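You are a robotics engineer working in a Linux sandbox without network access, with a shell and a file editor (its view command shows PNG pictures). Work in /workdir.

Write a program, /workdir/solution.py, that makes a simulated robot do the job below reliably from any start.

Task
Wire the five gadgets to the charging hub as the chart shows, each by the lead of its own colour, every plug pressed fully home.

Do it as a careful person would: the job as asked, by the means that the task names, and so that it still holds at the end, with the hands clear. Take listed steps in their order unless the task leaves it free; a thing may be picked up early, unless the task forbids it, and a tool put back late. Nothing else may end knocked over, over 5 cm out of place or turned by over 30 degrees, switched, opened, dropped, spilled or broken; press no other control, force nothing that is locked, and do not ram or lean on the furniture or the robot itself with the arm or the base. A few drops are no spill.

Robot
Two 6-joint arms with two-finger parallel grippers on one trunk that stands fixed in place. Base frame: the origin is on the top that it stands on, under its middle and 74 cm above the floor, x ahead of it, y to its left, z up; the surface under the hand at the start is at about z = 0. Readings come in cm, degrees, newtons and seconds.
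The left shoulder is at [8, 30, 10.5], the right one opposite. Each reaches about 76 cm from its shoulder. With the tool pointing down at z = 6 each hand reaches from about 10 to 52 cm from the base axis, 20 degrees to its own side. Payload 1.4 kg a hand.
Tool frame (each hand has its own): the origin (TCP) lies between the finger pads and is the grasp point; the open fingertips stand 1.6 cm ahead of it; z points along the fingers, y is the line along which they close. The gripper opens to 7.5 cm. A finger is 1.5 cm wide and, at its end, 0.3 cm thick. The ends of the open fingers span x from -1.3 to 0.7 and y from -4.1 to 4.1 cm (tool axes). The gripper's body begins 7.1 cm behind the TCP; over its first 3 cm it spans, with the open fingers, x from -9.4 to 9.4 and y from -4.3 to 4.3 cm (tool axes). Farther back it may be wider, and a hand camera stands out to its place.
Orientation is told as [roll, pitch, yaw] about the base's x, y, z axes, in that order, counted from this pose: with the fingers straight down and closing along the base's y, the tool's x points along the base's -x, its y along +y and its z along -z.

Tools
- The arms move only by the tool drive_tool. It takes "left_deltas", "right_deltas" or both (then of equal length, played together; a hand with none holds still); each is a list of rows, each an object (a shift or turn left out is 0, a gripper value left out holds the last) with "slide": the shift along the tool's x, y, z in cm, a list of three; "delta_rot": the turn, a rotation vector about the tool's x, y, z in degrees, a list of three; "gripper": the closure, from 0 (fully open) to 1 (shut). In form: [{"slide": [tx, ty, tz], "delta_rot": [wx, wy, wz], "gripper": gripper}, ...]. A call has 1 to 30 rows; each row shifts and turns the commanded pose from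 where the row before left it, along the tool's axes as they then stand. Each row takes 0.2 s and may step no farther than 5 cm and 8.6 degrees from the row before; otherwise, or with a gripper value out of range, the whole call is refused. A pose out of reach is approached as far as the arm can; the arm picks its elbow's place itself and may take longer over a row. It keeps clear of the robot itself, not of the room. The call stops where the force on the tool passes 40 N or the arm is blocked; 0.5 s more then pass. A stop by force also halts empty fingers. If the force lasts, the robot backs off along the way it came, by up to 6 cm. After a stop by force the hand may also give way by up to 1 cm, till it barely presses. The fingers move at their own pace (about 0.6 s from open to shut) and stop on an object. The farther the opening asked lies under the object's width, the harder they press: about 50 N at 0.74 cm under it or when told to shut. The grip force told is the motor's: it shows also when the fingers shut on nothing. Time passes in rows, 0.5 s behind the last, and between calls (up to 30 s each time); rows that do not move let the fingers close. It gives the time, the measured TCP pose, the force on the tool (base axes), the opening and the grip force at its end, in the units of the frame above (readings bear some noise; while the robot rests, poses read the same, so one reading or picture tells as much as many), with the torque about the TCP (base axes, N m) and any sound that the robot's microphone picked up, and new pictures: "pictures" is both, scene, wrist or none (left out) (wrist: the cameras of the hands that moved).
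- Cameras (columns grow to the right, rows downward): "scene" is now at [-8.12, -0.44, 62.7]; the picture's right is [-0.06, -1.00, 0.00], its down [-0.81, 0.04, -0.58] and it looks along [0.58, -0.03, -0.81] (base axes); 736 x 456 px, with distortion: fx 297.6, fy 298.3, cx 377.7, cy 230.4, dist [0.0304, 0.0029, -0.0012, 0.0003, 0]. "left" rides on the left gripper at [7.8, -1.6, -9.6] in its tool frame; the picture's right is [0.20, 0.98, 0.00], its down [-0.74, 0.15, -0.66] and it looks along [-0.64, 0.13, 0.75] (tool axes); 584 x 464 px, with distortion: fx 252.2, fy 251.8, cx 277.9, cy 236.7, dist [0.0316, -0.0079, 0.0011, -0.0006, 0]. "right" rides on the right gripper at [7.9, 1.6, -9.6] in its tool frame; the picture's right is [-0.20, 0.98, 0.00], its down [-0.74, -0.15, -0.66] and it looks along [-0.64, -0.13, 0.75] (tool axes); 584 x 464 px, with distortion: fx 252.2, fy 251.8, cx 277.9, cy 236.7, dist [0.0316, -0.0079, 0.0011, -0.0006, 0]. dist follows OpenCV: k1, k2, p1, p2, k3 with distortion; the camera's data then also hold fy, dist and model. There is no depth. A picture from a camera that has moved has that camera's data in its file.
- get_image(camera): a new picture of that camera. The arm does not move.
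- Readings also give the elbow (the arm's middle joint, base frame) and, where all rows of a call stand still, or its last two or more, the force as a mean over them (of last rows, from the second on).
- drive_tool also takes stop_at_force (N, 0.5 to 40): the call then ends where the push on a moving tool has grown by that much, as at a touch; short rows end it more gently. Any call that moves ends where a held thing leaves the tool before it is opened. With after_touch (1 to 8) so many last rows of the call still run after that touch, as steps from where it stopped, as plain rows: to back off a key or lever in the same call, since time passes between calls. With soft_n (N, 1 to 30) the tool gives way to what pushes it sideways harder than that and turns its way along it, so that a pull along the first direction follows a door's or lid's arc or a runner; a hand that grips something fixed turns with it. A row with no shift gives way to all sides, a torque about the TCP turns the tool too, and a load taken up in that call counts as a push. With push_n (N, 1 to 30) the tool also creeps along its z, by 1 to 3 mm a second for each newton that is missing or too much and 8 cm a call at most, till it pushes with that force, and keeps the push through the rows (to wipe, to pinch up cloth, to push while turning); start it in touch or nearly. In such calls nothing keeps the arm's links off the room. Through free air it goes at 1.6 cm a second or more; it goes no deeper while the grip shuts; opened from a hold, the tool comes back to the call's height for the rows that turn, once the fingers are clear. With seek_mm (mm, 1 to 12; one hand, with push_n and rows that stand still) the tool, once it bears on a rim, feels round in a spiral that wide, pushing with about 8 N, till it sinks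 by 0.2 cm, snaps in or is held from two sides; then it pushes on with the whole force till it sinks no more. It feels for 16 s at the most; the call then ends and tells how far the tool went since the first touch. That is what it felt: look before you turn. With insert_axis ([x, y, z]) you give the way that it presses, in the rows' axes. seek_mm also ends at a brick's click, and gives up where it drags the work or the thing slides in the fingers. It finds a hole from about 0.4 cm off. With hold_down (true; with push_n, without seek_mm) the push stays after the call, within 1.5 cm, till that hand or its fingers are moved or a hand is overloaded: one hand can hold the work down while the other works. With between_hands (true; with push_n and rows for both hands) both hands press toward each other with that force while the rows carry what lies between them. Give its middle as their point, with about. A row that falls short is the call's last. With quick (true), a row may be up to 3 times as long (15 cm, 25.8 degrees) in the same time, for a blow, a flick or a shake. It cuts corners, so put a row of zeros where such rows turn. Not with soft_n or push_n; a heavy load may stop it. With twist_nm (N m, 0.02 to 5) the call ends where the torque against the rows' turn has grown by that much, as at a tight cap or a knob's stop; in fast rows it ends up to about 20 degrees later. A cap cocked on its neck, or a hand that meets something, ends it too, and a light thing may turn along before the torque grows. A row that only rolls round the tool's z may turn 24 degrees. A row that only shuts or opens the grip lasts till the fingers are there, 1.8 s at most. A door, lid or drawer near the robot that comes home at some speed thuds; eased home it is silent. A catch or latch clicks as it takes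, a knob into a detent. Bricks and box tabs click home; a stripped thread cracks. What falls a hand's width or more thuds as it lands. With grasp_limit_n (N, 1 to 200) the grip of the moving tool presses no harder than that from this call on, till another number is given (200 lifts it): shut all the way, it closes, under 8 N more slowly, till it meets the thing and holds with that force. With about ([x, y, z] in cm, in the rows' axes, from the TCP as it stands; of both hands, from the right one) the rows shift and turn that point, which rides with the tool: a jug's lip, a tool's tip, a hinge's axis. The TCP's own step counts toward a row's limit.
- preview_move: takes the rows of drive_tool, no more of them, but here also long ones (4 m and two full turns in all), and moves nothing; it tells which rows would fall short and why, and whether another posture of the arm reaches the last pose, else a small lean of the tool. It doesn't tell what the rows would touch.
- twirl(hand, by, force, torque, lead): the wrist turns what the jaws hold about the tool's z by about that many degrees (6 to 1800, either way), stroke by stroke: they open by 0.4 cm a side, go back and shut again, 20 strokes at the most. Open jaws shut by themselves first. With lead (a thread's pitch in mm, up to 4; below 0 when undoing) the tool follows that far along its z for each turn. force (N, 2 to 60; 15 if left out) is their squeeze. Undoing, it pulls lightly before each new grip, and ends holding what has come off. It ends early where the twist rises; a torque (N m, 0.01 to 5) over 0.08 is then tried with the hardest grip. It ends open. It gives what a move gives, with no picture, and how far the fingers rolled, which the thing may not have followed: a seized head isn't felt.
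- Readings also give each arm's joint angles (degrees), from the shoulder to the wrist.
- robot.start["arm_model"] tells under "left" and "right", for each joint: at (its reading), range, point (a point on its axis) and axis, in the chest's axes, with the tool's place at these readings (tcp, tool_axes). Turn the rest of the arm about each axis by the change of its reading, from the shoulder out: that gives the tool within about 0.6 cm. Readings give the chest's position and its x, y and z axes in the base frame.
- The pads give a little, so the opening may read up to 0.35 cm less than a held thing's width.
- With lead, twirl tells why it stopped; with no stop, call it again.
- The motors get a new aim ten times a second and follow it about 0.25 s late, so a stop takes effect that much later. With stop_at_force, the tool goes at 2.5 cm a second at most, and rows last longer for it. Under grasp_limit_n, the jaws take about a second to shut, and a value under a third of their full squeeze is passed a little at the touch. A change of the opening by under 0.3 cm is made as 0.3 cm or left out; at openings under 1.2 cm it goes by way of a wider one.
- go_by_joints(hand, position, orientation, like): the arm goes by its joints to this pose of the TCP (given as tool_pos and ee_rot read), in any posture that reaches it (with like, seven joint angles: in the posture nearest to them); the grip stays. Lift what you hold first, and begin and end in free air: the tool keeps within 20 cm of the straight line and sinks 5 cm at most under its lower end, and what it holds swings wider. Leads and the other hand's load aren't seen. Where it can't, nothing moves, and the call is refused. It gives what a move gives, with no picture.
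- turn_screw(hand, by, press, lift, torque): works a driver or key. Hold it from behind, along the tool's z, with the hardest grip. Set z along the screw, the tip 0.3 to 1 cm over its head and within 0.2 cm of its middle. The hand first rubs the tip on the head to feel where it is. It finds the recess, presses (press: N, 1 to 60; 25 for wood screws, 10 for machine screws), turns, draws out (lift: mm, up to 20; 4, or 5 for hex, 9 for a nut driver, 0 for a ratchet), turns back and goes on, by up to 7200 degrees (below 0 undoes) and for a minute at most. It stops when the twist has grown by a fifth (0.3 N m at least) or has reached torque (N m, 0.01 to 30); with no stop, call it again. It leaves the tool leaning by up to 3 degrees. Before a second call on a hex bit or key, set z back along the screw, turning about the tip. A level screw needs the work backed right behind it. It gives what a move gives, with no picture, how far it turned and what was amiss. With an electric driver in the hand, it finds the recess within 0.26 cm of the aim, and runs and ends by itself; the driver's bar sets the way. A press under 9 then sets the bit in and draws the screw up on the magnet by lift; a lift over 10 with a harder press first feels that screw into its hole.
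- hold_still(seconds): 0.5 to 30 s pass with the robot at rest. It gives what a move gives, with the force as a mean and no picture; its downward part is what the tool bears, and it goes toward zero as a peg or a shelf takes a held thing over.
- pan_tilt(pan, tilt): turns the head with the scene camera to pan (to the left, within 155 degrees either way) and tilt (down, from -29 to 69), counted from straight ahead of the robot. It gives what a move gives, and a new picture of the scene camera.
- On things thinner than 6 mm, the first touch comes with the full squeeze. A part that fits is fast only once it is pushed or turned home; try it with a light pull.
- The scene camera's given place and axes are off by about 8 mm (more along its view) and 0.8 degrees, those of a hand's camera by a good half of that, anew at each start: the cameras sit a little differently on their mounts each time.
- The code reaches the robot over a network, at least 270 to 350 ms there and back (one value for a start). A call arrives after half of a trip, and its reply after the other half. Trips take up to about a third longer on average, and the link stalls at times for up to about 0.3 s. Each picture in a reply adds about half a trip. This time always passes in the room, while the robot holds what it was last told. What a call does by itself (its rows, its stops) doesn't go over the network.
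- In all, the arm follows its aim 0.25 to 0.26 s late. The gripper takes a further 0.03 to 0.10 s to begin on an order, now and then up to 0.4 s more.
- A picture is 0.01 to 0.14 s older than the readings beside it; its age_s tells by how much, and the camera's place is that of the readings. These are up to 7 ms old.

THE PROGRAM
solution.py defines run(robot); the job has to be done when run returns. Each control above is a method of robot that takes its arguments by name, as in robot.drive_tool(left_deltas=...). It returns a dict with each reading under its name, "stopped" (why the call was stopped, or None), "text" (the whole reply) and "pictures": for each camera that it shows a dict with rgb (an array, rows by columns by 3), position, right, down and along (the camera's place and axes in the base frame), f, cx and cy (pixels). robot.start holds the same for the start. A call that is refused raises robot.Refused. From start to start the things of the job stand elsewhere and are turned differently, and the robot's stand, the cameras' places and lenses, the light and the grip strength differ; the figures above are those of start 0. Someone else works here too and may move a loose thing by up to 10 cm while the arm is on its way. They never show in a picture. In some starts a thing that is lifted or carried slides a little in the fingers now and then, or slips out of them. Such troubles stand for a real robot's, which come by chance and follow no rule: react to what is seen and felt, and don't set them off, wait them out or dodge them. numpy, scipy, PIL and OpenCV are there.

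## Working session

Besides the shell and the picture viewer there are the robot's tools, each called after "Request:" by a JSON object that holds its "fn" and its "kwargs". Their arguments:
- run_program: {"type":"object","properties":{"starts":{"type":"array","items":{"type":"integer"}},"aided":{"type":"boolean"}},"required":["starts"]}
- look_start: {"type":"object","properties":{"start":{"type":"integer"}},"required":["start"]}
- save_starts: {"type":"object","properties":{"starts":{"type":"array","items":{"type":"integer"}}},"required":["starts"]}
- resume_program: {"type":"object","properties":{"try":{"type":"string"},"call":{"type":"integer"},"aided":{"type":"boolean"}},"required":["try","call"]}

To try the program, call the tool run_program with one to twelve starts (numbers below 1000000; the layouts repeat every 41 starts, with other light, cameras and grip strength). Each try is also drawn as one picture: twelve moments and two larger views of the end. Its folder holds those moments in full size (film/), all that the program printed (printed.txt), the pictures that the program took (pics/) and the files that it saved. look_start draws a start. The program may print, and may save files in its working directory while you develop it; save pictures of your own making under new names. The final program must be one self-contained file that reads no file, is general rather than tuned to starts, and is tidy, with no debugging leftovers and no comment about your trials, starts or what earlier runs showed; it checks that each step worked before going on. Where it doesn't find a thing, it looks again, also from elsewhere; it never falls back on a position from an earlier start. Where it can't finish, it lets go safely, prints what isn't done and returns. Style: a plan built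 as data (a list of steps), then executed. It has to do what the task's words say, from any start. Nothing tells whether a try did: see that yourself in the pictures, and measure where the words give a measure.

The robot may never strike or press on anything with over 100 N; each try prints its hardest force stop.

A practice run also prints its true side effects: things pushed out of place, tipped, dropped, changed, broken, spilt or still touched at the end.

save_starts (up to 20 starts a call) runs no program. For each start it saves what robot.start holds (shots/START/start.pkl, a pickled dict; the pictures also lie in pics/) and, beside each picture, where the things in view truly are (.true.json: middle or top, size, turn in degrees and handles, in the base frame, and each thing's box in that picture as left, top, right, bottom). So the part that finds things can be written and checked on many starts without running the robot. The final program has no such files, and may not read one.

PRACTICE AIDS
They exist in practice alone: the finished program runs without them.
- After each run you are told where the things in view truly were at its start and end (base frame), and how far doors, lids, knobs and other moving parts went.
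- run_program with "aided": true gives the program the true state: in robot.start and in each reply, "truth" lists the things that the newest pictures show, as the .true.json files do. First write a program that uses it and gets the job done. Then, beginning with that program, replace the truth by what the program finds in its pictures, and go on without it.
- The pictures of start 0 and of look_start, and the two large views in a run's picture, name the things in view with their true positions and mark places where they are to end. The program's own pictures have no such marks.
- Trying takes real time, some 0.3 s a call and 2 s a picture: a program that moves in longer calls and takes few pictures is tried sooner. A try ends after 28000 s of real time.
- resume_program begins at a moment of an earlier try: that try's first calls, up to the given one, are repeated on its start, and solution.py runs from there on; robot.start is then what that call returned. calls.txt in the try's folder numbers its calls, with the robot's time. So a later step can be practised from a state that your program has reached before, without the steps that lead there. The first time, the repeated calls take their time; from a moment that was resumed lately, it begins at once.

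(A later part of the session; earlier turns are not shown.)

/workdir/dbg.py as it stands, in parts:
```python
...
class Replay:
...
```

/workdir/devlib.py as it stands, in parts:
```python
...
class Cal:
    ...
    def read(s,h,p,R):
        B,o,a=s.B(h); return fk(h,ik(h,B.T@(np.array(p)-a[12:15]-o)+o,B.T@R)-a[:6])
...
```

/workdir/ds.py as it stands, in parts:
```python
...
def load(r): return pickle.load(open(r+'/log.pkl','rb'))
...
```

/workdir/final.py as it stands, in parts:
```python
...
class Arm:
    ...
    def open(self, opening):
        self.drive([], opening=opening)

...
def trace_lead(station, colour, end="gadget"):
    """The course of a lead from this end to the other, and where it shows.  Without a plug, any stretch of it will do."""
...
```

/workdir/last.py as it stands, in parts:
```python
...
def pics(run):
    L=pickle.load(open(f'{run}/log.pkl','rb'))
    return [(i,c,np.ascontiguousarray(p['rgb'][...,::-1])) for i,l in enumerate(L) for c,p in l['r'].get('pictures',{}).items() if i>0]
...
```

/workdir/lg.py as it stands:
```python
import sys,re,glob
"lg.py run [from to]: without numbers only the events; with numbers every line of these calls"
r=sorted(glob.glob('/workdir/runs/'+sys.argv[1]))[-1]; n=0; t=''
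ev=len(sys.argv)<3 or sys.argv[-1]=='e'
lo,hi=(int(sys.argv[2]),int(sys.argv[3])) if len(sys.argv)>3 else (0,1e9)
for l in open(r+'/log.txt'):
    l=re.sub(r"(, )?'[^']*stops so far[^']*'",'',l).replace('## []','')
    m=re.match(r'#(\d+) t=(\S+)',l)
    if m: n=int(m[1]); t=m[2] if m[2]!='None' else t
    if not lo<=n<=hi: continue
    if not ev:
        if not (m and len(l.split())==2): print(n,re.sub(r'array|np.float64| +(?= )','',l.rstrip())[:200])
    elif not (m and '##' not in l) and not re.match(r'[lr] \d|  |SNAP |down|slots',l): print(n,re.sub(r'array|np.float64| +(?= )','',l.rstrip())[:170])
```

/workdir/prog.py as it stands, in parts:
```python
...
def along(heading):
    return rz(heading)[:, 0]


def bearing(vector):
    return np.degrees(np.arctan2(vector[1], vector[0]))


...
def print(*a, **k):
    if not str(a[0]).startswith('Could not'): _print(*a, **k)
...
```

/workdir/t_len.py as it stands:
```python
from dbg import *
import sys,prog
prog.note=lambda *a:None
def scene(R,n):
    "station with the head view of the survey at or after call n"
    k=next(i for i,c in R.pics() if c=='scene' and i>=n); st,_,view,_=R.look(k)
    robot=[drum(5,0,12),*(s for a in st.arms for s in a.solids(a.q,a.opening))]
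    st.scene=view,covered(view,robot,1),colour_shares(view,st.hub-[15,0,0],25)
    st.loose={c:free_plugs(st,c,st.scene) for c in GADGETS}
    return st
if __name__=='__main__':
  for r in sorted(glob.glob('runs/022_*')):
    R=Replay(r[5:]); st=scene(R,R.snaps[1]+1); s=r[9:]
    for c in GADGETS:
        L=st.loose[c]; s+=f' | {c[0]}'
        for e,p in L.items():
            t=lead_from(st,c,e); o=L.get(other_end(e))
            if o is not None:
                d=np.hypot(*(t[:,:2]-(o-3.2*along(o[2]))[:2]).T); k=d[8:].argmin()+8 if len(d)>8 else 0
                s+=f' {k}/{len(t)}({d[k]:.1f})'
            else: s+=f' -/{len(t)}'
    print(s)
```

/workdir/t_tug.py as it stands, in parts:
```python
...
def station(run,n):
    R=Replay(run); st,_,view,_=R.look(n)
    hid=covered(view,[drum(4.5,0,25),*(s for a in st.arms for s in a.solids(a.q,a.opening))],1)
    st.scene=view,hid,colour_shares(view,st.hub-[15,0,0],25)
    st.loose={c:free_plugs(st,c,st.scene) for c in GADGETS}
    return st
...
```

```bash
cd /workdir && cat > t_lay2.py <<'E'
import glob,re,sys,numpy as np
def arrs(l): return [np.array(x.replace(',',' ').split(),float) for x in re.findall(r'\[([-\d., e]+)\]',l)]
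w=lambda a:(a+180)%360-180
rows=[]
for r in sorted(sum((glob.glob(f'runs/{p}_*') for p in ('028','030','032','041','049')),[])):
    L=open(r+'/log.txt').read().replace('array','').splitlines(); n=0; last={}; cnt={}; state=''
    for i,l in enumerate(L):
        if m:=re.match(r'#(\d+)',l): n=int(m[1])
        if m:=re.match(r'  plugs (\w+) (.*)',l): last[m[1]]=[s for s in eval(m[2]) if s[1]>.35][:2]
        if l.startswith('STATE'): state=' '.join(l.split(']')[1].split('[')[0].split()[:4])
        if m:=re.match(r'LAY (\w+) (\w+) \[(.*?)\] (\w+) (-?\d+) ',l):
            c=m[1]; spot=np.array(m[3].split(),float); cnt[c]=cnt.get(c,0)+1
            S0=last[c]; 
            if len(S0)<2: continue
            mid=np.mean([s[0] for s in S0],0); ax=np.degrees(np.arctan2(*(mid-spot)[1::-1])); off=(spot[2]-ax)%180-90
            g0=np.hypot(*np.subtract(S0[0][0],S0[1][0])[:2])
            res=None
            for x in L[i+1:]:
                if x.startswith('TROUBLE'): res='trouble';break
                if x.startswith('  plugs '+c):
                    S=sorted([s for s in eval(x.split(c,1)[1]) if s[1]>.35][:2],key=lambda s:s[2])
                    if len(S)==2:
                        p,t=(np.array(s[0]) for s in S); h=np.radians(p[2]); d=t-p
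                        res=round(float(d[1]*np.cos(h)-d[0]*np.sin(h)),1),round(w(d[2]))
                    else: res='one'
                    break
            ev=[x.split()[0][:3] for x in L[i+1:] if re.match(r'(TAKE|TUG|RELAY|LAY) '+c,x) or (x.startswith('TROUBLE') and c in x)]
            rows.append((c,cnt[c],abs(off),f'{r[5:]}:{n} {c} #{cnt[c]} tilt {m[5]} off {off:.0f} gap0 {g0:.1f} [{state}] -> {res} '+' '.join(ev[:12])))
for row in sorted(rows,key=lambda r:(r[0] in('blue','white'),r[1]>1,r[2])): print(row[3])
E
python3 t_lay2.py | sed 's/_start/_/; s/True/T/g; s/False/F/g' > v/lay2.txt; wc -l v/lay2.txt; grep -v -E "blue|white" v/lay2.txt
```

```text
420 v/lay2.txt
049_358:355 yellow #1 tilt 20 off -0 gap0 5.4 [T 0.14 F T] -> (4.4, 32) TAK TAK
032_217:156 green #1 tilt 0 off 0 gap0 4.7 [T 0.13 T F] -> (6.5, 7) TAK TAK
030_194:313 green #1 tilt 0 off 0 gap0 4.4 [T 0.16 T F] -> trouble TRO LAY TRO LAY TRO LAY TRO TRO TRO TRO TRO LAY
041_322:412 red #1 tilt 0 off 0 gap0 4.1 [F 0.09 F F] -> (7.3, 8) TAK TAK
032_235:248 green #1 tilt 0 off -0 gap0 4.5 [T 0.18 T F] -> (5.1, -2) TAK TAK
049_357:458 red #1 tilt 0 off -1 gap0 6.4 [F 0.54 F T] -> (4.0, 17) TAK TAK
030_200:545 yellow #1 tilt 0 off -1 gap0 4.5 [T 0.08 F T] -> trouble LAY TAK TAK
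049_358:239 green #1 tilt 0 off -1 gap0 4.5 [T 0.21 T F] -> (4.8, 0) TAK TAK
028_174:129 green #1 tilt 0 off -1 gap0 4.3 [T 0.11 T F] -> (6.7, -5) TAK TAK
041_289:332 yellow #1 tilt 0 off 1 gap0 4.4 [T 0.77 F T] -> trouble TRO LAY TRO LAY TRO LAY TRO LAY TRO TAK TAK TAK
030_222:499 yellow #1 tilt 0 off -1 gap0 4.4 [F 0.08 F F] -> trouble LAY LAY LAY LAY TAK TAK
041_292:324 yellow #1 tilt 0 off 1 gap0 4.2 [T 0.6 F T] -> (5.1, -12) TAK TAK
028_172:491 yellow #1 tilt 0 off -2 gap0 4.1 [T 0.11 F T] -> (4.7, -11) LAY TAK TUG TAK TRO TUG TUG TUG TRO TUG TUG TAK
032_240:465 red #1 tilt 0 off 2 gap0 4.2 [F 0.09 F F] -> (7.0, 12) TAK TAK
032_262:187 green #1 tilt 20 off 3 gap0 4.4 [F 0.11 F F] -> (4.3, -5) TAK TAK
049_363:383 red #1 tilt 0 off 3 gap0 4.2 [F 0.09 F F] -> (5.9, -9) TAK TAK
030_192:117 green #1 tilt 20 off 3 gap0 4.2 [F 0.16 T T] -> trouble LAY TAK TAK
049_343:292 red #1 tilt 0 off -4 gap0 9.2 [F 0.08 F F] -> trouble TRO LAY TAK TAK
049_363:118 green #1 tilt 0 off 4 gap0 4.7 [T 0.15 F F] -> (5.2, -5) TAK TAK
041_289:487 red #1 tilt 42 off 5 gap0 11.9 [T 0.07 F T] -> (3.4, 11) TAK TAK
030_185:436 yellow #1 tilt 0 off -5 gap0 8.4 [T 0.41 F T] -> trouble LAY TAK TAK
030_221:328 red #1 tilt 42 off 5 gap0 4.2 [F 0.08 F F] -> (4.8, 9) TAK TAK TRO REL REL TAK
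041_294:406 red #1 tilt 0 off -5 gap0 11.3 [F 0.13 F F] -> (3.9, -24) LAY TAK TAK
030_184:616 yellow #1 tilt 0 off -6 gap0 3.1 [T 0.59 F F] -> trouble LAY LAY LAY TAK TAK
041_326:450 red #1 tilt 0 off 6 gap0 4.5 [F 0.11 F F] -> (6.4, 6) TAK TAK
049_367:362 red #1 tilt 0 off 6 gap0 4.5 [F 0.09 F F] -> (5.0, 5) TAK TAK
032_262:299 red #1 tilt 42 off 6 gap0 4.2 [F 0.11 F F] -> (2.3, -13) LAY TAK TAK
049_343:369 yellow #1 tilt 0 off -7 gap0 5.8 [T 0.7 F T] -> (-1.8, 20) TAK TRO TAK TAK
028_179:221 green #1 tilt 42 off -7 gap0 4.3 [T 0.13 T F] -> trouble TRO LAY TRO LAY TRO TAK TAK
032_208:374 yellow #1 tilt 0 off -7 gap0 4.5 [T 0.08 F T] -> (-3.6, -42) LAY LAY LAY TAK TAK
041_326:79 yellow #1 tilt 0 off 8 gap0 4.5 [F 0.6 F T] -> (4.1, -10) TAK LAY TAK TAK
049_334:322 yellow #1 tilt 0 off -8 gap0 2.8 [T 0.74 F T] -> (3.3, 8) TAK TAK
032_245:233 red #1 tilt 0 off 8 gap0 1.9 [F 0.78 F T] -> (4.9, -16) TAK REL TAK TRO
049_367:78 yellow #1 tilt 0 off 8 gap0 4.6 [F 0.46 F T] -> (3.7, -14) TAK TAK
041_300:115 green #1 tilt 0 off 9 gap0 4.4 [F 0.12 T F] -> (4.0, -5) TAK TAK
030_201:98 red #1 tilt 0 off 10 gap0 4.6 [T 0.09 F T] -> trouble TRO LAY TAK TAK TRO
030_184:181 green #1 tilt 20 off 10 gap0 4.5 [F 0.18 T T] -> (4.0, 2) LAY LAY TAK TAK
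041_300:247 yellow #1 tilt 0 off -12 gap0 3.8 [F 0.15 F T] -> (4.2, -40) TAK TAK
028_182:276 yellow #1 tilt 0 off 12 gap0 4.4 [T 0.45 F T] -> (-1.8, -16) LAY TAK TAK
028_172:428 red #1 tilt 0 off 13 gap0 4.3 [F 0.15 F F] -> (6.2, 0) TAK TAK
041_302:359 red #1 tilt 0 off -15 gap0 4.4 [F 0.08 F T] -> (5.8, -5) TAK TAK
049_331:392 yellow #1 tilt 0 off -15 gap0 4.8 [T 0.07 F T] -> (2.5, 58) LAY LAY TAK TRO TAK TUG TAK TAK
030_183:130 green #1 tilt 20 off 15 gap0 4.5 [F 0.11 T F] -> trouble LAY LAY LAY LAY TAK TAK
028_164:91 green #1 tilt 20 off 17 gap0 4.4 [F 0.13 T F] -> (4.3, -2) TAK TAK
049_364:428 yellow #1 tilt 0 off -18 gap0 4.7 [T 0.6 F T] -> (4.7, 8) TAK TAK
030_185:91 green #1 tilt 20 off 19 gap0 4.5 [F 0.09 T F] -> trouble LAY LAY LAY TRO LAY LAY LAY TAK REL TAK
032_224:126 green #1 tilt 20 off 20 gap0 4.3 [F 0.1 T F] -> trouble TRO TRO TRO TRO LAY TRO LAY LAY TAK TAK
049_345:114 green #1 tilt 42 off 20 gap0 4.3 [F 0.14 T F] -> (4.4, 7) TAK TAK
030_189:179 green #1 tilt 42 off 21 gap0 4.3 [F 0.06 T F] -> (3.4, 0) REL TAK TAK
028_174:362 yellow #1 tilt 0 off 21 gap0 4.1 [T 0.55 F F] -> (4.7, -1) TAK TAK
032_228:259 yellow #1 tilt 0 off -22 gap0 4.4 [T 0.47 F T] -> (7.7, 6) LAY TAK TAK
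049_367:280 green #1 tilt 20 off 22 gap0 5.6 [F 0.63 T T] -> (4.2, -4) TAK REL TAK
030_200:233 green #1 tilt 0 off -23 gap0 4.4 [F 0.12 F F] -> trouble LAY LAY LAY LAY LAY REL TRO LAY TUG TAK TRO TAK
028_179:308 yellow #1 tilt 0 off -23 gap0 4.7 [T 0.81 F T] -> (6.9, -1) LAY TAK TAK
030_197:119 green #1 tilt 0 off -24 gap0 4.4 [F 0.12 T F] -> trouble LAY LAY LAY TAK TAK
032_240:106 green #1 tilt 0 off 26 gap0 4.5 [T 0.15 F F] -> (3.1, -4) TAK TAK
032_263:109 green #1 tilt 42 off 26 gap0 4.3 [F 0.19 T F] -> (4.6, 13) TAK TAK
028_181:105 green #1 tilt 42 off 26 gap0 4.3 [F 0.18 T F] -> trouble TRO LAY TRO LAY TRO REL REL TAK TRO REL TRO TUG
041_326:173 green #1 tilt 0 off 26 gap0 18.3 [F 0.13 T T] -> (4.1, -14) TAK TAK
032_240:399 yellow #1 tilt 0 off 27 gap0 6.1 [T 0.6 F T] -> (5.1, -19) TAK TAK
030_189:446 red #1 tilt 0 off -27 gap0 3.6 [F 0.17 F T] -> trouble TRO LAY TRO LAY TAK TAK
041_322:113 green #1 tilt 0 off 28 gap0 4.6 [T 0.19 F F] -> (3.4, -2) TAK TAK
041_313:405 yellow #1 tilt 0 off -28 gap0 13.3 [F 0.35 F T] -> (-1.0, 29) LAY TAK TAK
030_222:132 green #1 tilt 42 off 28 gap0 4.3 [F 0.17 T F] -> trouble LAY TAK TRO TAK TAK
030_201:219 green #1 tilt 0 off -28 gap0 4.5 [T 0.14 F F] -> (4.5, 4) TAK TAK
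032_224:482 red #1 tilt 0 off 29 gap0 4.6 [F 0.07 F F] -> (0.0, -55) LAY TAK TAK
030_183:539 red #1 tilt 0 off 29 gap0 4.5 [F 0.06 F F] -> trouble TRO LAY TRO LAY TRO LAY TRO LAY TRO LAY TRO LAY
049_364:228 green #1 tilt 0 off -29 gap0 4.4 [F 0.1 F F] -> (6.7, 21) TAK TAK
030_194:137 red #1 tilt 0 off 29 gap0 4.5 [F 0.04 F F] -> trouble TRO TAK TAK TRO TRO TRO TRO TRO TRO TRO TRO TRO
041_314:258 green #1 tilt 0 off 29 gap0 4.8 [T 0.14 F T] -> (0.7, -170) TAK REL REL TAK
049_355:132 green #1 tilt 0 off 30 gap0 4.4 [T 0.64 F T] -> one LAY TAK TAK TAK TRO REL TUG TRO TUG TAK TAK TAK
032_235:117 red #1 tilt 0 off 30 gap0 4.4 [F 0.05 F F] -> (4.5, -3) TAK TAK
030_192:254 yellow #1 tilt 0 off 31 gap0 4.5 [T 0.14 T T] -> trouble REL LAY LAY TRO REL LAY LAY REL TAK TAK TRO TUG
028_166:300 yellow #1 tilt 0 off 32 gap0 2.2 [F 0.52 F T] -> (3.1, -5) LAY TAK TRO TAK TAK
049_330:362 yellow #1 tilt 0 off 32 gap0 4.6 [T 0.92 F T] -> (-0.3, -65) LAY TAK TAK
030_200:479 red #1 tilt 0 off -34 gap0 4.5 [T 0.05 F T] -> (7.3, 24) TAK TAK TRO
028_167:326 yellow #1 tilt 0 off 35 gap0 4.6 [T 0.09 F T] -> (4.0, 14) TAK TAK
032_206:169 green #1 tilt 20 off 36 gap0 4.3 [F 0.13 T F] -> (4.4, 0) TAK TAK
041_291:306 yellow #1 tilt 0 off 36 gap0 3.0 [T 0.5 T T] -> (-1.7, -13) TAK TRO TAK TAK
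032_263:394 yellow #1 tilt 0 off -37 gap0 3.7 [F 0.11 F T] -> (3.3, -7) LAY REL TRO TRO TRO TAK TAK
049_364:363 red #1 tilt 0 off -37 gap0 4.5 [T 0.07 F T] -> (6.8, 28) TAK TAK
032_235:308 yellow #1 tilt 0 off 37 gap0 4.0 [T 0.6 F T] -> (1.6, -110) LAY TAK TAK
032_237:295 yellow #1 tilt 0 off 38 gap0 4.8 [F 0.11 T T] -> (4.9, 11) TAK TAK TAK TAK TAK TRO TAK
049_363:302 yellow #1 tilt 0 off 39 gap0 5.5 [T 0.6 F T] -> (2.5, 150) LAY TAK TAK
041_314:526 yellow #1 tilt 0 off -40 gap0 2.9 [T 0.88 F T] -> (3.2, -5) TAK TAK
030_221:191 green #1 tilt 0 off -42 gap0 4.4 [F 0.07 F F] -> (5.8, 3) TAK TAK
032_245:106 green #1 tilt 0 off -42 gap0 4.8 [T 0.14 T F] -> (1.8, -55) TAK TAK
030_189:299 yellow #1 tilt 0 off 43 gap0 4.4 [T 0.54 F T] -> trouble LAY LAY LAY LAY LAY LAY TAK TAK
030_222:242 red #1 tilt 0 off 43 gap0 4.4 [T 0.13 F T] -> one TRO TRO TRO TRO TAK TRO LAY TRO TAK TRO LAY TAK
030_184:490 red #1 tilt 0 off -43 gap0 4.4 [F 0.12 F T] -> trouble TRO TAK TUG TRO TUG LAY TRO LAY TAK TAK TRO TRO
028_182:213 green #1 tilt 0 off -43 gap0 13.0 [F 0.09 F F] -> (3.5, -17) TAK TAK
028_196:162 yellow #1 tilt 0 off 44 gap0 4.6 [F 0.09 T T] -> (-5.0, -112) REL TRO TAK TRO TUG LAY LAY TAK TAK
028_172:288 green #1 tilt 0 off -44 gap0 4.3 [T 0.9 T T] -> (5.7, 8) TAK TAK
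041_319:240 yellow #1 tilt 0 off 44 gap0 4.5 [F 0.12 T T] -> (3.9, 4) TAK TAK
041_294:111 green #1 tilt 0 off -46 gap0 4.5 [F 0.19 T T] -> (5.2, 30) REL TAK REL TAK
028_187:304 yellow #1 tilt 0 off 47 gap0 4.5 [F 0.09 F F] -> (-5.2, -49) LAY TAK TAK
049_343:211 green #1 tilt 42 off -47 gap0 4.4 [F 0.13 T F] -> trouble LAY TAK TAK
041_302:209 green #1 tilt 42 off -47 gap0 4.3 [F 0.09 T F] -> (7.3, 34) TAK TAK
049_355:323 red #1 tilt 0 off 48 gap0 4.4 [F 0.1 F F] -> (3.2, -6) LAY TAK TAK TRO
028_170:427 yellow #1 tilt 0 off 48 gap0 3.8 [T 0.09 F T] -> (-11.5, -71) LAY TAK TRO LAY TAK TAK
049_345:179 red #1 tilt 0 off 49 gap0 4.5 [T 0.05 F T] -> (-2.3, -16) LAY REL TRO LAY LAY TAK TUG TUG TUG TUG TUG TUG
041_302:274 yellow #1 tilt 0 off 49 gap0 3.9 [T 0.55 F T] -> one TRO TRO TRO LAY TAK TAK
028_180:129 green #1 tilt 0 off -50 gap0 15.9 [F 0.14 T T] -> one LAY TUG TRO LAY LAY TUG TRO LAY LAY TUG TAK TUG
041_314:355 red #1 tilt 0 off 51 gap0 4.4 [F 0.11 F F] -> (3.2, -7) LAY REL TAK TAK
032_211:380 yellow #1 tilt 0 off 51 gap0 4.2 [T 0.98 F T] -> (3.9, 6) TAK TAK
032_263:173 red #1 tilt 0 off 54 gap0 4.5 [T 0.09 F T] -> one TRO TRO TRO TAK TRO LAY TAK TAK
028_181:307 red #1 tilt 0 off 54 gap0 4.4 [T 0.12 F T] -> (1.2, 78) REL TRO LAY TAK TAK
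041_322:328 yellow #1 tilt 0 off 54 gap0 7.1 [T 0.13 F T] -> (4.4, -4) LAY TAK TAK
041_313:289 green #1 tilt 0 off 57 gap0 4.3 [T 0.13 T F] -> one TRO TRO TRO TRO TAK TRO LAY LAY TAK TAK
030_186:226 red #1 tilt 42 off 61 gap0 20.2 [F 0.08 T F] -> trouble TRO REL TRO TAK REL REL REL REL TUG REL TAK
030_183:431 yellow #1 tilt 0 off -64 gap0 2.8 [T 0.65 F F] -> (3.4, 16) LAY LAY LAY TAK TAK
049_332:121 green #1 tilt 0 off -66 gap0 5.0 [F 0.12 T T] -> (-2.7, -51) LAY TAK TAK
041_289:136 green #1 tilt 0 off 70 gap0 4.7 [T 0.07 F T] -> trouble TRO LAY REL TRO LAY TRO REL TAK TAK TRO LAY TRO
030_197:464 yellow #1 tilt 42 off -71 gap0 8.2 [T 0.59 F T] -> (-2.1, -24) LAY TAK TAK
030_201:349 yellow #1 tilt 0 off 72 gap0 7.4 [T 0.6 F T] -> trouble TAK REL TAK
041_291:115 green #1 tilt 0 off -74 gap0 5.1 [F 0.14 T T] -> (2.9, 10) LAY TAK TAK
032_224:404 yellow #1 tilt 0 off -76 gap0 4.5 [F 0.07 F F] -> (7.4, 52) LAY TAK TAK
030_194:429 yellow #1 tilt 0 off -81 gap0 4.5 [F 0.12 F F] -> trouble TRO LAY TRO REL TRO REL TRO TRO REL TRO TAK TRO
030_189:385 yellow #7 tilt 0 off -0 gap0 6.5 [T 0.16 F T] -> (8.3, 13) TAK TAK
049_332:139 green #2 tilt 0 off -1 gap0 3.0 [T 0.96 F T] -> (2.5, 6) TAK TAK
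041_289:153 green #2 tilt 42 off 1 gap0 3.9 [T 0.25 F T] -> trouble REL TRO LAY TRO REL TAK TAK TRO LAY TRO TAK LAY
041_322:347 yellow #2 tilt 0 off -1 gap0 4.6 [T 0.23 F T] -> (4.2, -2) TAK TAK
030_183:744 red #15 tilt 0 off -1 gap0 5.0 [T 0.63 F T] -> (-3.7, 5) LAY TRO LAY TRO LAY TRO
049_331:409 yellow #2 tilt 0 off 2 gap0 3.6 [T 0.6 F T] -> trouble LAY TAK TRO TAK TUG TAK TAK
030_183:619 red #7 tilt 20 off -2 gap0 5.4 [F 0.07 T F] -> (-5.6, -10) LAY TRO LAY TRO LAY TRO LAY TRO LAY TRO LAY TRO
030_222:527 yellow #3 tilt 0 off 2 gap0 8.9 [T 0.14 F T] -> trouble LAY LAY TAK TAK
030_200:560 yellow #2 tilt 0 off 2 gap0 4.5 [T 0.08 F T] -> (5.9, -2) TAK TAK
028_196:218 yellow #2 tilt 0 off -4 gap0 4.6 [T 0.54 F T] -> trouble LAY TAK TAK
041_289:689 green #8 tilt 20 off -4 gap0 6.1 [F 0.25 T F] -> trouble TAK TAK TAK TAK
030_194:328 green #2 tilt 0 off 4 gap0 4.5 [T 0.16 T F] -> trouble TRO LAY TRO LAY TRO TRO TRO TRO TRO LAY LAY LAY
041_289:776 yellow #9 tilt 0 off 5 gap0 5.4 [T 0.6 F T] -> trouble TAK LAY LAY TAK
030_185:225 green #7 tilt 0 off 5 gap0 2.3 [T 0.36 F F] -> (4.6, -23) TAK REL TAK
032_208:392 yellow #2 tilt 0 off 5 gap0 3.8 [T 0.65 F T] -> trouble LAY LAY TAK TAK
041_313:424 yellow #2 tilt 0 off -6 gap0 1.0 [T 1.0 F T] -> (2.8, -45) TAK TAK
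028_182:294 yellow #2 tilt 0 off 6 gap0 3.2 [T 0.19 F T] -> (-0.4, 10) TAK TAK
030_222:146 green #2 tilt 42 off 6 gap0 5.2 [F 0.16 T F] -> trouble TAK TRO TAK TAK
030_189:354 yellow #5 tilt 20 off 7 gap0 4.8 [T 0.16 T T] -> trouble LAY LAY TAK TAK
028_179:245 green #3 tilt 42 off 7 gap0 5.0 [F 0.19 T F] -> trouble TRO TAK TAK
030_183:168 green #4 tilt 0 off -8 gap0 4.8 [F 0.14 T F] -> (5.4, -10) LAY TAK TAK
030_183:607 red #6 tilt 20 off -8 gap0 5.4 [F 0.08 T F] -> trouble TRO LAY LAY TRO LAY TRO LAY TRO LAY TRO LAY TRO
030_183:448 yellow #2 tilt 0 off 8 gap0 3.7 [T 0.6 F T] -> trouble LAY LAY TAK TAK
030_185:104 green #2 tilt 0 off 8 gap0 2.7 [T 0.82 F F] -> trouble LAY LAY TRO LAY LAY LAY TAK REL TAK
030_189:459 red #2 tilt 0 off -8 gap0 3.7 [F 0.14 F T] -> trouble TRO LAY TAK TAK
041_326:110 yellow #2 tilt 0 off 9 gap0 11.5 [T 0.53 F T] -> (5.8, -23) TAK TAK
030_183:689 red #12 tilt 0 off -9 gap0 6.0 [T 0.1 T T] -> trouble TRO LAY TRO LAY TRO TAK TRO LAY LAY TRO LAY TRO
041_313:338 green #3 tilt 0 off 9 gap0 3.0 [T 0.27 F F] -> (3.3, 0) TAK TAK
028_180:633 red #2 tilt 42 off 10 gap0 3.2 [T 0.94 F T] -> trouble 
028_181:120 green #2 tilt 20 off -10 gap0 4.8 [F 0.16 T F] -> trouble TRO LAY TRO REL REL TAK TRO REL TRO TUG REL TAK
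030_183:474 yellow #4 tilt 0 off -11 gap0 3.0 [T 0.6 F T] -> (6.6, 3) TAK TAK
032_262:316 red #2 tilt 20 off -11 gap0 2.6 [T 0.53 F F] -> (4.1, 4) TAK TAK
028_179:323 yellow #2 tilt 0 off 11 gap0 6.9 [T 0.11 F T] -> (2.8, -25) TAK TAK
030_192:296 yellow #3 tilt 0 off -11 gap0 26.7 [F 0.09 F T] -> trouble TRO REL LAY LAY REL TAK TAK TRO TUG TAK TAK
030_183:650 red #9 tilt 20 off -12 gap0 6.2 [T 0.11 F T] -> trouble TRO LAY TRO LAY TRO LAY TRO LAY TRO LAY TRO TAK
030_183:664 red #10 tilt 0 off 13 gap0 6.3 [T 0.6 T T] -> trouble TRO LAY TRO LAY TRO LAY TRO LAY TRO TAK TRO LAY
030_192:132 green #2 tilt 20 off 13 gap0 5.5 [F 0.13 T T] -> (6.1, 9) TAK TAK
041_291:133 green #2 tilt 0 off 14 gap0 3.0 [T 0.62 F T] -> (4.4, -11) TAK TAK
041_289:754 yellow #7 tilt 0 off -14 gap0 5.5 [T 0.6 F T] -> trouble LAY LAY TAK LAY LAY TAK
030_201:112 red #2 tilt 0 off 15 gap0 5.5 [T 0.1 F T] -> (8.0, 18) TAK TAK TRO
049_330:380 yellow #2 tilt 0 off -15 gap0 4.2 [T 0.85 F T] -> trouble TAK TAK
049_343:306 red #2 tilt 0 off 16 gap0 8.8 [F 0.1 F F] -> (3.6, -7) TAK TAK
028_196:352 green #3 tilt 0 off -16 gap0 3.5 [T 0.64 F F] -> (1.8, -4) TAK TAK TRO TAK TUG TRO TUG TRO TUG TAK
030_183:791 red #18 tilt 0 off -16 gap0 4.1 [T 0.12 T T] -> trouble TRO
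032_228:277 yellow #2 tilt 0 off -17 gap0 7.7 [T 0.1 F T] -> (4.7, -1) TAK TAK
030_194:343 green #3 tilt 0 off -17 gap0 3.9 [T 0.11 T F] -> trouble TRO LAY TRO TRO TRO TRO TRO LAY LAY LAY TRO
049_331:425 yellow #3 tilt 0 off 18 gap0 4.3 [T 0.69 F T] -> (-0.3, -168) TAK TRO TAK TUG TAK TAK
030_183:703 red #13 tilt 0 off 18 gap0 5.2 [T 0.13 T T] -> trouble TRO LAY TRO TAK TRO LAY LAY TRO LAY TRO LAY TRO
028_181:135 green #3 tilt 42 off 20 gap0 5.4 [F 0.2 T F] -> trouble TRO REL REL TAK TRO REL TRO TUG REL TAK TRO REL
030_222:511 yellow #2 tilt 0 off 20 gap0 4.3 [F 0.09 F F] -> (8.5, 15) LAY LAY LAY TAK TAK
030_189:339 yellow #4 tilt 0 off -21 gap0 4.7 [F 0.6 F T] -> trouble LAY LAY LAY TAK TAK
030_183:776 red #17 tilt 0 off 21 gap0 4.3 [T 0.09 F T] -> trouble TRO LAY TRO
049_355:340 red #2 tilt 20 off 21 gap0 3.7 [T 0.08 F F] -> (5.0, 21) TAK TAK TRO
030_194:699 green #7 tilt 20 off 21 gap0 4.0 [T 0.14 T T] -> trouble TRO
030_222:540 yellow #4 tilt 0 off 21 gap0 8.7 [T 0.11 F T] -> (3.7, -13) LAY TAK TAK
030_183:567 red #3 tilt 0 off 22 gap0 4.5 [F 0.06 F F] -> trouble TRO LAY TRO LAY TRO LAY TRO LAY LAY TRO LAY TRO
030_184:642 yellow #3 tilt 0 off 22 gap0 2.7 [T 0.77 F F] -> (4.7, -12) LAY TAK TAK
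030_185:196 green #5 tilt 0 off -23 gap0 1.5 [T 0.83 F F] -> trouble LAY LAY TAK REL TAK
028_166:318 yellow #2 tilt 0 off -23 gap0 4.0 [T 0.14 F T] -> (-1.6, -16) TAK TRO TAK TAK
030_185:210 green #6 tilt 0 off 23 gap0 2.1 [T 0.32 F F] -> trouble LAY TAK REL TAK
030_183:676 red #11 tilt 0 off -23 gap0 6.4 [T 0.12 T T] -> trouble TRO LAY TRO LAY TRO LAY TRO TAK TRO LAY LAY TRO
041_289:383 yellow #4 tilt 0 off -23 gap0 4.6 [T 0.78 F T] -> trouble TRO LAY TRO TAK TAK TAK LAY LAY LAY LAY TAK LAY
030_184:539 red #2 tilt 0 off -23 gap0 6.3 [F 0.1 F T] -> trouble TRO LAY TAK TAK TRO TRO
041_289:798 yellow #10 tilt 20 off 23 gap0 5.4 [T 0.6 T T] -> trouble LAY TAK
049_345:196 red #2 tilt 42 off 23 gap0 2.3 [T 0.9 F F] -> (-1.6, -65) REL TRO LAY LAY TAK TUG TUG TUG TUG TUG TUG TRO
030_194:688 green #6 tilt 0 off -24 gap0 3.9 [T 0.13 T T] -> trouble LAY TRO
030_194:358 green #4 tilt 0 off -24 gap0 3.7 [T 0.11 T F] -> trouble TRO TRO TRO TRO TRO LAY LAY LAY TRO
030_183:144 green #2 tilt 20 off 25 gap0 4.3 [F 0.1 T F] -> trouble LAY LAY LAY TAK TAK
030_197:164 green #4 tilt 0 off -25 gap0 3.1 [T 0.63 F T] -> (5.6, 4) TAK TAK
049_345:239 red #4 tilt 20 off 26 gap0 3.2 [T 0.94 T T] -> (-2.7, -39) TAK TUG TUG TUG TUG TUG TUG TRO TUG TUG TUG TUG
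049_363:318 yellow #2 tilt 0 off 26 gap0 6.6 [T 0.13 F T] -> (4.6, -4) TAK TAK
030_183:156 green #3 tilt 20 off 26 gap0 4.5 [F 0.1 T F] -> trouble LAY LAY TAK TAK
041_294:424 red #2 tilt 0 off 26 gap0 4.9 [F 0.08 F T] -> (3.0, -24) TAK TAK
030_185:450 yellow #2 tilt 0 off -26 gap0 8.2 [T 0.43 F T] -> (6.6, -12) TAK TAK
032_224:420 yellow #2 tilt 0 off 27 gap0 7.6 [T 0.45 F T] -> (-1.6, -1) TAK TAK
041_289:678 green #7 tilt 20 off -27 gap0 6.0 [F 0.26 T F] -> trouble LAY TAK TAK TAK TAK
028_196:229 yellow #3 tilt 0 off -28 gap0 4.7 [T 0.53 F T] -> (7.6, 40) TAK TAK
030_194:676 green #5 tilt 0 off -28 gap0 4.0 [T 0.12 T T] -> trouble LAY LAY TRO
030_183:461 yellow #3 tilt 0 off 28 gap0 3.4 [T 0.54 F T] -> trouble LAY TAK TAK
030_184:212 green #3 tilt 0 off 29 gap0 4.7 [T 0.31 F T] -> (5.4, -3) TAK TAK
030_184:552 red #3 tilt 0 off 30 gap0 6.0 [F 0.07 T T] -> (4.0, 0) TAK TAK TRO TRO
030_183:716 red #14 tilt 42 off -30 gap0 6.3 [T 0.6 F T] -> trouble TRO TAK TRO LAY LAY TRO LAY TRO LAY TRO
030_222:557 yellow #5 tilt 0 off 30 gap0 4.0 [T 0.26 F T] -> (3.6, -16) TAK TAK
032_208:421 yellow #4 tilt 0 off 31 gap0 2.4 [T 0.9 F F] -> (8.4, -2) TAK TAK
032_263:410 yellow #2 tilt 0 off -31 gap0 5.7 [T 0.28 F T] -> (-0.4, 152) REL TRO TRO TRO TAK TAK
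049_345:222 red #3 tilt 42 off 31 gap0 2.7 [T 0.84 F F] -> (0.5, 108) LAY TAK TUG TUG TUG TUG TUG TUG TRO TUG TUG TUG
041_289:349 yellow #2 tilt 0 off 32 gap0 4.5 [T 0.8 F T] -> trouble TRO LAY TRO LAY TRO LAY TRO TAK TAK TAK LAY LAY
030_184:199 green #2 tilt 0 off 32 gap0 4.8 [T 0.33 F T] -> trouble LAY TAK TAK
030_183:581 red #4 tilt 0 off 33 gap0 4.6 [F 0.08 F F] -> trouble TRO LAY TRO LAY TRO LAY LAY TRO LAY TRO LAY TRO
030_189:366 yellow #6 tilt 20 off 33 gap0 6.3 [T 0.14 T T] -> (5.5, -3) LAY TAK TAK
030_183:638 red #8 tilt 20 off -33 gap0 6.4 [T 0.1 F T] -> trouble TRO LAY TRO LAY TRO LAY TRO LAY TRO LAY TRO LAY
032_208:403 yellow #3 tilt 0 off 34 gap0 3.8 [T 0.67 F T] -> (-2.4, -4) LAY TAK TAK
030_184:659 yellow #4 tilt 0 off 35 gap0 6.2 [T 0.14 F T] -> (5.9, -26) TAK TAK
030_183:553 red #2 tilt 0 off -35 gap0 4.5 [F 0.07 F F] -> trouble TRO LAY TRO LAY TRO LAY TRO LAY TRO LAY LAY TRO
030_183:762 red #16 tilt 0 off -35 gap0 3.8 [T 0.12 F T] -> trouble TRO LAY TRO LAY TRO
030_183:594 red #5 tilt 20 off -36 gap0 4.7 [F 0.09 T F] -> trouble TRO LAY TRO LAY LAY TRO LAY TRO LAY TRO LAY TRO
041_289:809 yellow #11 tilt 0 off -37 gap0 5.4 [T 0.6 T T] -> trouble TAK
028_179:233 green #2 tilt 42 off -37 gap0 4.5 [F 0.12 T F] -> trouble TRO LAY TRO TAK TAK
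032_235:327 yellow #2 tilt 0 off 39 gap0 9.2 [T 0.11 F T] -> (2.5, -15) TAK TAK
032_224:270 green #2 tilt 42 off 40 gap0 5.2 [F 0.09 T F] -> trouble TRO LAY LAY TAK TAK
030_197:147 green #3 tilt 20 off 40 gap0 4.5 [F 0.13 T F] -> (2.7, -6) LAY TAK TAK
030_183:184 green #5 tilt 0 off 42 gap0 5.9 [F 0.16 F T] -> trouble TAK TAK
041_289:400 yellow #5 tilt 0 off -42 gap0 4.5 [T 0.62 T T] -> trouble TRO TAK TAK TAK LAY LAY LAY LAY TAK LAY LAY TAK
030_200:248 green #2 tilt 20 off 43 gap0 4.4 [F 0.11 F F] -> one LAY LAY LAY LAY REL TRO LAY TUG TAK TRO TAK TAK
030_197:484 yellow #2 tilt 0 off 44 gap0 2.1 [T 1.0 T T] -> (4.9, 32) TAK TAK
030_192:282 yellow #2 tilt 0 off -46 gap0 24.0 [F 0.11 F T] -> trouble LAY TRO REL LAY LAY REL TAK TAK TRO TUG TAK TAK
032_224:500 red #2 tilt 0 off 47 gap0 4.2 [T 0.13 F F] -> (5.8, 14) TAK TAK
028_187:319 yellow #2 tilt 0 off 47 gap0 9.2 [T 0.09 F F] -> (4.8, 2) TAK TAK
030_185:134 green #4 tilt 0 off -47 gap0 1.3 [F 1.0 F F] -> trouble TRO LAY LAY LAY TAK REL TAK
030_189:312 yellow #2 tilt 0 off -48 gap0 4.7 [T 0.6 F T] -> trouble LAY LAY LAY LAY LAY TAK TAK
028_170:445 yellow #2 tilt 0 off 49 gap0 13.7 [F 0.08 F T] -> (8.2, 7) TAK TRO LAY TAK TAK
041_289:743 yellow #6 tilt 0 off 49 gap0 5.4 [T 0.6 F T] -> trouble LAY LAY LAY TAK LAY LAY TAK
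030_192:345 yellow #5 tilt 0 off 50 gap0 9.7 [T 0.6 F T] -> (5.3, 6) REL TAK TAK TRO TUG TAK TAK
041_289:366 yellow #3 tilt 0 off 51 gap0 4.5 [T 0.78 F T] -> trouble TRO LAY TRO LAY TRO TAK TAK TAK LAY LAY LAY LAY
041_289:656 green #5 tilt 0 off -52 gap0 6.1 [F 0.25 T F] -> trouble LAY LAY LAY TAK TAK TAK TAK
032_224:301 green #4 tilt 0 off 53 gap0 3.3 [T 0.25 F T] -> (4.4, 15) TAK TAK
028_181:339 red #2 tilt 0 off 54 gap0 3.0 [T 0.11 F F] -> (8.5, 17) TAK TAK
032_224:284 green #3 tilt 20 off 55 gap0 5.5 [T 0.09 F F] -> (3.2, 13) LAY TAK TAK
030_189:473 red #3 tilt 0 off -56 gap0 4.1 [F 0.11 F T] -> (5.3, -22) TAK TAK
030_189:326 yellow #3 tilt 0 off 57 gap0 4.7 [T 0.6 F T] -> trouble LAY LAY LAY LAY TAK TAK
030_192:327 yellow #4 tilt 0 off -57 gap0 25.6 [T 0.13 F T] -> (9.6, 61) LAY REL TAK TAK TRO TUG TAK TAK
030_197:134 green #2 tilt 20 off 60 gap0 4.6 [F 0.13 T F] -> trouble LAY LAY TAK TAK
028_172:511 yellow #2 tilt 0 off 61 gap0 4.8 [T 0.15 F T] -> (2.4, 53) TAK TUG TAK TRO TUG TUG TUG TRO TUG TUG TAK TRO
030_184:629 yellow #2 tilt 0 off 62 gap0 2.7 [T 0.73 F F] -> trouble LAY LAY TAK TAK
041_289:178 green #3 tilt 0 off -66 gap0 4.1 [F 0.88 T F] -> trouble TRO REL TAK TAK TRO LAY TRO TAK LAY LAY LAY LAY
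041_289:235 green #4 tilt 0 off -70 gap0 6.1 [F 0.25 T F] -> trouble TRO TAK LAY LAY LAY LAY TAK TAK TAK TAK
032_263:209 red #2 tilt 0 off 74 gap0 4.2 [T 0.9 T F] -> (3.7, -6) TAK TAK
041_289:765 yellow #8 tilt 0 off 74 gap0 5.4 [T 0.6 F T] -> trouble LAY TAK LAY LAY TAK
041_314:373 red #2 tilt 0 off -77 gap0 3.6 [T 0.1 F F] -> (5.6, 58) REL TAK TAK
041_289:667 green #6 tilt 0 off -78 gap0 6.0 [F 0.32 T F] -> trouble LAY LAY TAK TAK TAK TAK
049_343:229 green #2 tilt 0 off 78 gap0 6.5 [F 0.17 F F] -> (5.3, 18) TAK TAK
030_194:444 yellow #2 tilt 0 off -85 gap0 3.9 [F 1.0 F F] -> trouble TRO REL TRO REL TRO TRO REL TRO TAK TRO TRO TRO
```

```bash
cd /workdir && cat > t_apex.py <<'E'
from t_len import *
import pickle
def apex(station,colour):
    course, shown = trace_lead(station, colour)
    plugs = station.loose[colour]
    turning = (course[6:, 2] - course[:-6, 2]) * shown[3:-3]
    off_middle = abs(np.arange(len(turning)) - len(turning) // 2) * len(plugs) / 2
    k = np.argmax(abs(turning) - 6 * off_middle ** 2)
    return course,shown,k+3
out=[]
for l in open('v/lay2.txt'):
    m=re.match(r'(\d+)_(\d+):(\d+) (\w+) #1 .*?off (\S+) gap0 (\S+) (\[.*?\]) -> (one|\(.*?\))',l)
    if not m or m[1]=='028' or not 3.6<float(m[6])<5.6: continue
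    R=Replay(f'{m[1]}_start{m[2]}'); n=int(m[3]); k=max(i for i,c in R.pics() if c=='scene' and i<=n); st=scene(R,k)
    L=open(R.run+'/log.txt').read(); spot=np.array(re.search(r'LAY '+m[4]+r' \w+ \[(.*?)\]',L)[1].split(),float)
    out.append((l.strip(),spot,*apex(st,m[4])))
pickle.dump(out,open('v/apex.pkl','wb')); print(len(out))
E
timeout 570 python3 t_apex.py
```

```text
102
```

```bash
cd /workdir && cat > t_apex2.py <<'E'
from prog import *
import pickle
def refine(course,k):
    steps=np.arange(len(course))
    at=lambda s:np.array([np.interp(s,steps,c) for c in course.T])
    s=float(k)
    for _ in range(3):
        a,b=at(s-4.5),at(s+4.5)
        axis=at(s-7)+at(s+7)-at(s-3)-at(s+3)
        side=along(bearing(axis)+90)
        near=np.arange(s-2.5,s+2.5,.1)
        s=near[np.argmin(abs((at(near).T-(a+b)/2)@side))]
    return s,at
rows=[]
for l,spot,course,shown,k in pickle.load(open('v/apex.pkl','rb')):
    s,at=refine(course,k); S=np.arange(0,len(course),.1); u=S[np.hypot(*(at(S).T-spot).T[:2]).argmin()]
    m=re.match(r'(\S+) (\w+) .*?off (\S+) .*?(\[.*?\]) -> (one|\(.*?\))',l)
    g=-9 if m[5]=='one' else eval(m[5])[0]
    rows.append((m[2] in('blue','white'),m[4][-2],round(u-s,1),round(k-s,1),int(m[3]),g,m[2][0]))
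for short in (False,True):
  for cr in 'FT':
    print('short' if short else 'long','crossed' if cr=='T' else 'free',' '.join(f'{r[2]}({r[4]}){r[6]}:{r[5]}' for r in sorted(rows) if r[:2]==(short,cr)))
print(np.percentile([r[3] for r in rows],[5,25,50,75,95]))
E
python3 t_apex2.py
```

```text
long free -2.7(51)r:3.2 -2.6(48)r:3.2 -2.3(57)g:-9 -1.5(36)g:4.4 -1.2(29)r:0.0 -1.1(20)g:4.4 -1.1(26)g:4.6 -1.0(28)g:3.4 -1.0(30)r:4.5 -0.9(26)g:3.1 -0.5(6)r:5.0 -0.5(6)r:6.4 -0.4(21)g:3.4 -0.2(3)r:5.9 -0.1(0)g:5.1 -0.0(3)g:4.3 -0.0(5)r:4.8 -0.0(0)g:6.5 -0.0(0)r:7.3 -0.0(4)g:5.2 -0.0(9)g:4.0 0.1(2)r:7.0 0.1(6)r:2.3 0.4(-1)g:4.8 1.0(-29)g:6.7 1.2(-28)g:4.5 1.9(-42)g:5.8 2.6(-47)g:7.3 2.6(-42)g:1.8 3.6(-76)y:7.4
long crossed -2.5(37)y:1.6 -2.1(49)y:-9 -2.1(54)r:-9 -2.0(43)r:-9 -2.0(49)r:-2.3 -1.9(38)y:4.9 -1.7(44)y:3.9 -1.4(29)g:0.7 -1.3(39)y:2.5 -1.1(32)y:-0.3 -0.6(30)g:-9 -0.4(-7)y:-3.6 -0.4(10)g:4.0 -0.3(8)y:3.7 -0.2(8)y:4.1 -0.1(-37)y:3.3 -0.0(-15)y:2.5 -0.0(1)y:5.1 0.2(-12)y:4.2 0.7(-15)r:5.8 0.9(-22)y:7.7 1.1(-18)y:4.7 2.1(51)y:3.9 2.3(-46)g:5.2 2.4(-66)g:-2.7 2.4(-37)r:6.8 2.5(-34)r:7.3 3.1(-74)g:2.9 18.6(0)y:4.4
short free -3.3(52)w:4.0 -2.3(49)b:2.5 -1.3(26)b:3.1 -1.2(35)b:1.5 -0.7(-52)w:2.8 -0.5(10)b:6.1 -0.4(1)b:4.9 -0.3(-25)w:4.2 -0.3(0)b:5.2 -0.1(-2)b:6.4 -0.1(-1)b:6.2 -0.1(4)b:6.0 0.0(-3)b:7.1 0.0(1)b:5.8 0.2(-1)b:3.9 0.3(-5)b:6.9 0.9(-33)b:9.1 1.3(-27)w:6.1 1.7(-46)b:6.3 1.8(-44)b:3.0 1.8(-46)b:7.4 2.1(-45)b:7.6 2.7(-24)b:5.7 2.7(-21)b:5.8
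short crossed -3.3(35)w:8.7 -2.4(57)w:-1.7 -2.2(51)w:2.6 -1.7(12)b:6.4 -1.6(43)w:-3.0 -0.2(3)w:6.4 -0.2(10)b:5.9 -0.1(-3)w:6.8 0.0(-3)w:5.8 0.0(3)w:6.2 0.0(6)b:6.9 0.0(8)b:6.4 0.1(-5)b:6.0 0.1(1)b:5.6 0.3(0)b:6.2 0.4(-14)w:5.3 0.7(-7)w:6.5 0.8(-21)b:6.9 3.1(-71)b:1.8
[-1.29 -0.4  -0.1   0.1   0.8 ]
```

```bash
cd /workdir && grep -n -A32 "^def colour_shares" parts/p*.py | cut -d- -f3- | cut -c1-170; grep -n -A8 "^def plug_solids\|^def block\|^def covered\|^def tint_share" parts/p*.py | cut -d- -f3- | cut -c1-170; grep -n "^PLUGS\|^TINTS" -A3 parts/p*.py | cut -c1-200; cat t_over.py | head -30
```

```text
parts/p3_things.py:131:def colour_shares(view, centre, radius):
    """For each colour, how much of it every pixel holds.  The table round the centre is the reference."""
    steps = np.linspace(-radius, radius, 70)
    grid = plane_grid(np.array([centre[0], centre[1], 0]), along(0), along(90), steps, steps)
    table = view.sample(grid)[view.shows(grid, 2)].astype(np.float32)
    table = table[(abs(table[:, 1:] - table[:, :1] * WOOD) < table[:, :1] * [0.12, 0.17]).all(1) & (table[:, 0] > 55)]
    if len(table) < 20:
        raise Trouble("the table is not in the picture")
    unclipped = table[table[:, 0] <= max(235, np.percentile(table[:, 0], 15))]
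    redness = np.median(unclipped[:, 0] / unclipped[:, 1])
    relative = full_red(view.rgb, redness) / np.median(full_red(table, redness), axis=0)
    smooth = cv2.blur(relative, (3, 3))
    bare = (np.ptp(smooth, axis=2) < 0.16 * smooth.mean(2)) & (smooth.mean(2) > 0.45)
    bare = cv2.erode(bare.astype(np.float32), np.ones((5, 5)))
    nearby = (cv2.GaussianBlur(relative * bare[..., None], (0, 0), 14) + 0.05) / (
        cv2.GaussianBlur(bare, (0, 0), 14)[..., None] + 0.05)
    shares = shares_against(relative / nearby)
    blurred = shares_against(cv2.GaussianBlur(relative / nearby, (0, 0), 0.8))
    return shares | {colour + " cord": cv2.morphologyEx(np.minimum(blurred[colour] / level, 1), cv2.MORPH_CLOSE, np.ones((3, 3)))
                     for colour, level in CORD_LEVELS.items()}


def evidence(shares, colour):
    """+1 where a pixel has the colour, -1 where it shows bare table, 0 where something else may hide it."""
    other = np.max([shares[name] for name in (*TINTS, "dark") if name != colour], 0)
    own = ramp(shares[colour], 0.3, 0.7) if colour in ("white", "blue") else ramp(shares[colour], 0.2, 0.55)
    return own - (1 - own) * (1 - ramp(other, 0.35, 0.7))


def covered(view, solids, grow=0):
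    """The pixels that these convex solids cover."""
    mask = np.zeros(view.rgb.shape[:2], np.uint8)
    for solid in solids:
parts/p3_things.py:4:def block(x0, x1, width, z0, z1):
    return np.array(list(itertools.product((x0, x1), (-width / 2, width / 2), (z0, z1))), float)


def drum(radius, z0, z1):
    return np.array([radius * along(a) + z * UP for a in range(0, 360, 30) for z in (z0, z1)])


def top_of(solid):

parts/p3_things.py:101:def tint_share(relative, tint):
    """How much of a tint there is in these pixels; both are given as multiples of the ground's colour."""
    light = relative.mean(-1)
    chroma = (relative - light[..., None]) / (light[..., None] + 0.03)
    direction = np.array(tint, np.float32) / np.float32(np.mean(tint)) - 1
    size = np.linalg.norm(direction)
    toward = chroma @ (direction / size)
    aside = np.sqrt(np.maximum((chroma ** 2).sum(-1) - toward ** 2, 0))
    return ramp(toward - 1.7 * np.maximum(aside - 0.04, 0), 0, size) * ramp(light, 0.12, 0.25)

parts/p3_things.py:160:def covered(view, solids, grow=0):
    """The pixels that these convex solids cover."""
    mask = np.zeros(view.rgb.shape[:2], np.uint8)
    for solid in solids:
        pixels = view.project(solid)
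        pixels = pixels[pixels[:, 0] > -999]
        if len(pixels) > 2:
            cv2.fillConvexPoly(mask, cv2.convexHull(np.round(pixels).astype(np.int32)), 1)
    return cv2.dilate(mask, np.ones((2 * grow + 1,) * 2, np.uint8)) > 0

parts/p3_things.py:230:def plug_solids(shape):
    """Handle, metal tip and cord sleeve of a plug that lies on the table."""
    middle = shape.height / 2
    return (block(-shape.length, 0, shape.width - 0.1, 0.08, shape.height - 0.03),
            block(0.15, shape.tip, shape.tip_width, middle - 0.2, middle + 0.2),
            block(-shape.length - 0.7, -shape.length - 0.15, 0.45, middle - 0.2, middle + 0.2))


def plug_kernel(cell):
parts/p3_things.py:61:PLUGS = {"wide": PlugShape(1.8, 1.0, 2.7, 0.9, 1.2),
parts/p3_things.py-62-         "flat": PlugShape(1.4, 0.9, 2.7, 0.7, 0.8),
parts/p3_things.py-63-         "round": PlugShape(1.2, 1.1, 2.7, 1.0, 0.55)}
parts/p3_things.py-64-HUB = Body("hub", 7.8, 19.6, 5.8, (block(-3.9, 3.9, 19.6, 0, 5.8),), "wide",
--
parts/p3_things.py:87:TINTS = {"red": (0.8, 0.33, 0.44), "blue": (0.28, 0.55, 1.35), "green": (0.45, 1.05, 0.97),
parts/p3_things.py-88-         "yellow": (1.3, 1.3, 0.55), "white": (1.2, 1.42, 1.92)}
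parts/p3_things.py-89-# The share of its colour that a thin cord keeps in a head view.
parts/p3_things.py-90-CORD_LEVELS = {"red": 0.25, "blue": 0.35, "green": 0.25, "yellow": 0.45, "white": 0.6}
from t_len import *
import time,subprocess
for r in ('041_start289','032_start208','032_start211','030_start194','032_start235','030_start200','030_start222','032_start240','041_start292','041_start300','032_start237','041_start291','041_start294','041_start302','041_start313','030_start184','032_start217'):
    ev=subprocess.run(['python3','lg.py',r],capture_output=True,text=True).stdout.split('\n')
    R=Replay(r)
    for l in ev:
        if ' CARRY ' in l and ('green' in l or 'yellow' in l or 'blue' in l and r[:3]=='041'):
            n=int(l.split()[0]); st=scene(R,n); c=l.split()[2]
            st.gadgets[c]=np.array(re.findall(r'\[(.*?)\]',l)[0].split(),float)
            t=time.time(); p=next_carry(st,{c:slots(st)[c]})
            print(r,l[:110],'=>',p and (p[1].round(1),p[2].hand,p[3][1][:,2].round(2)),round(time.time()-t,1))
```

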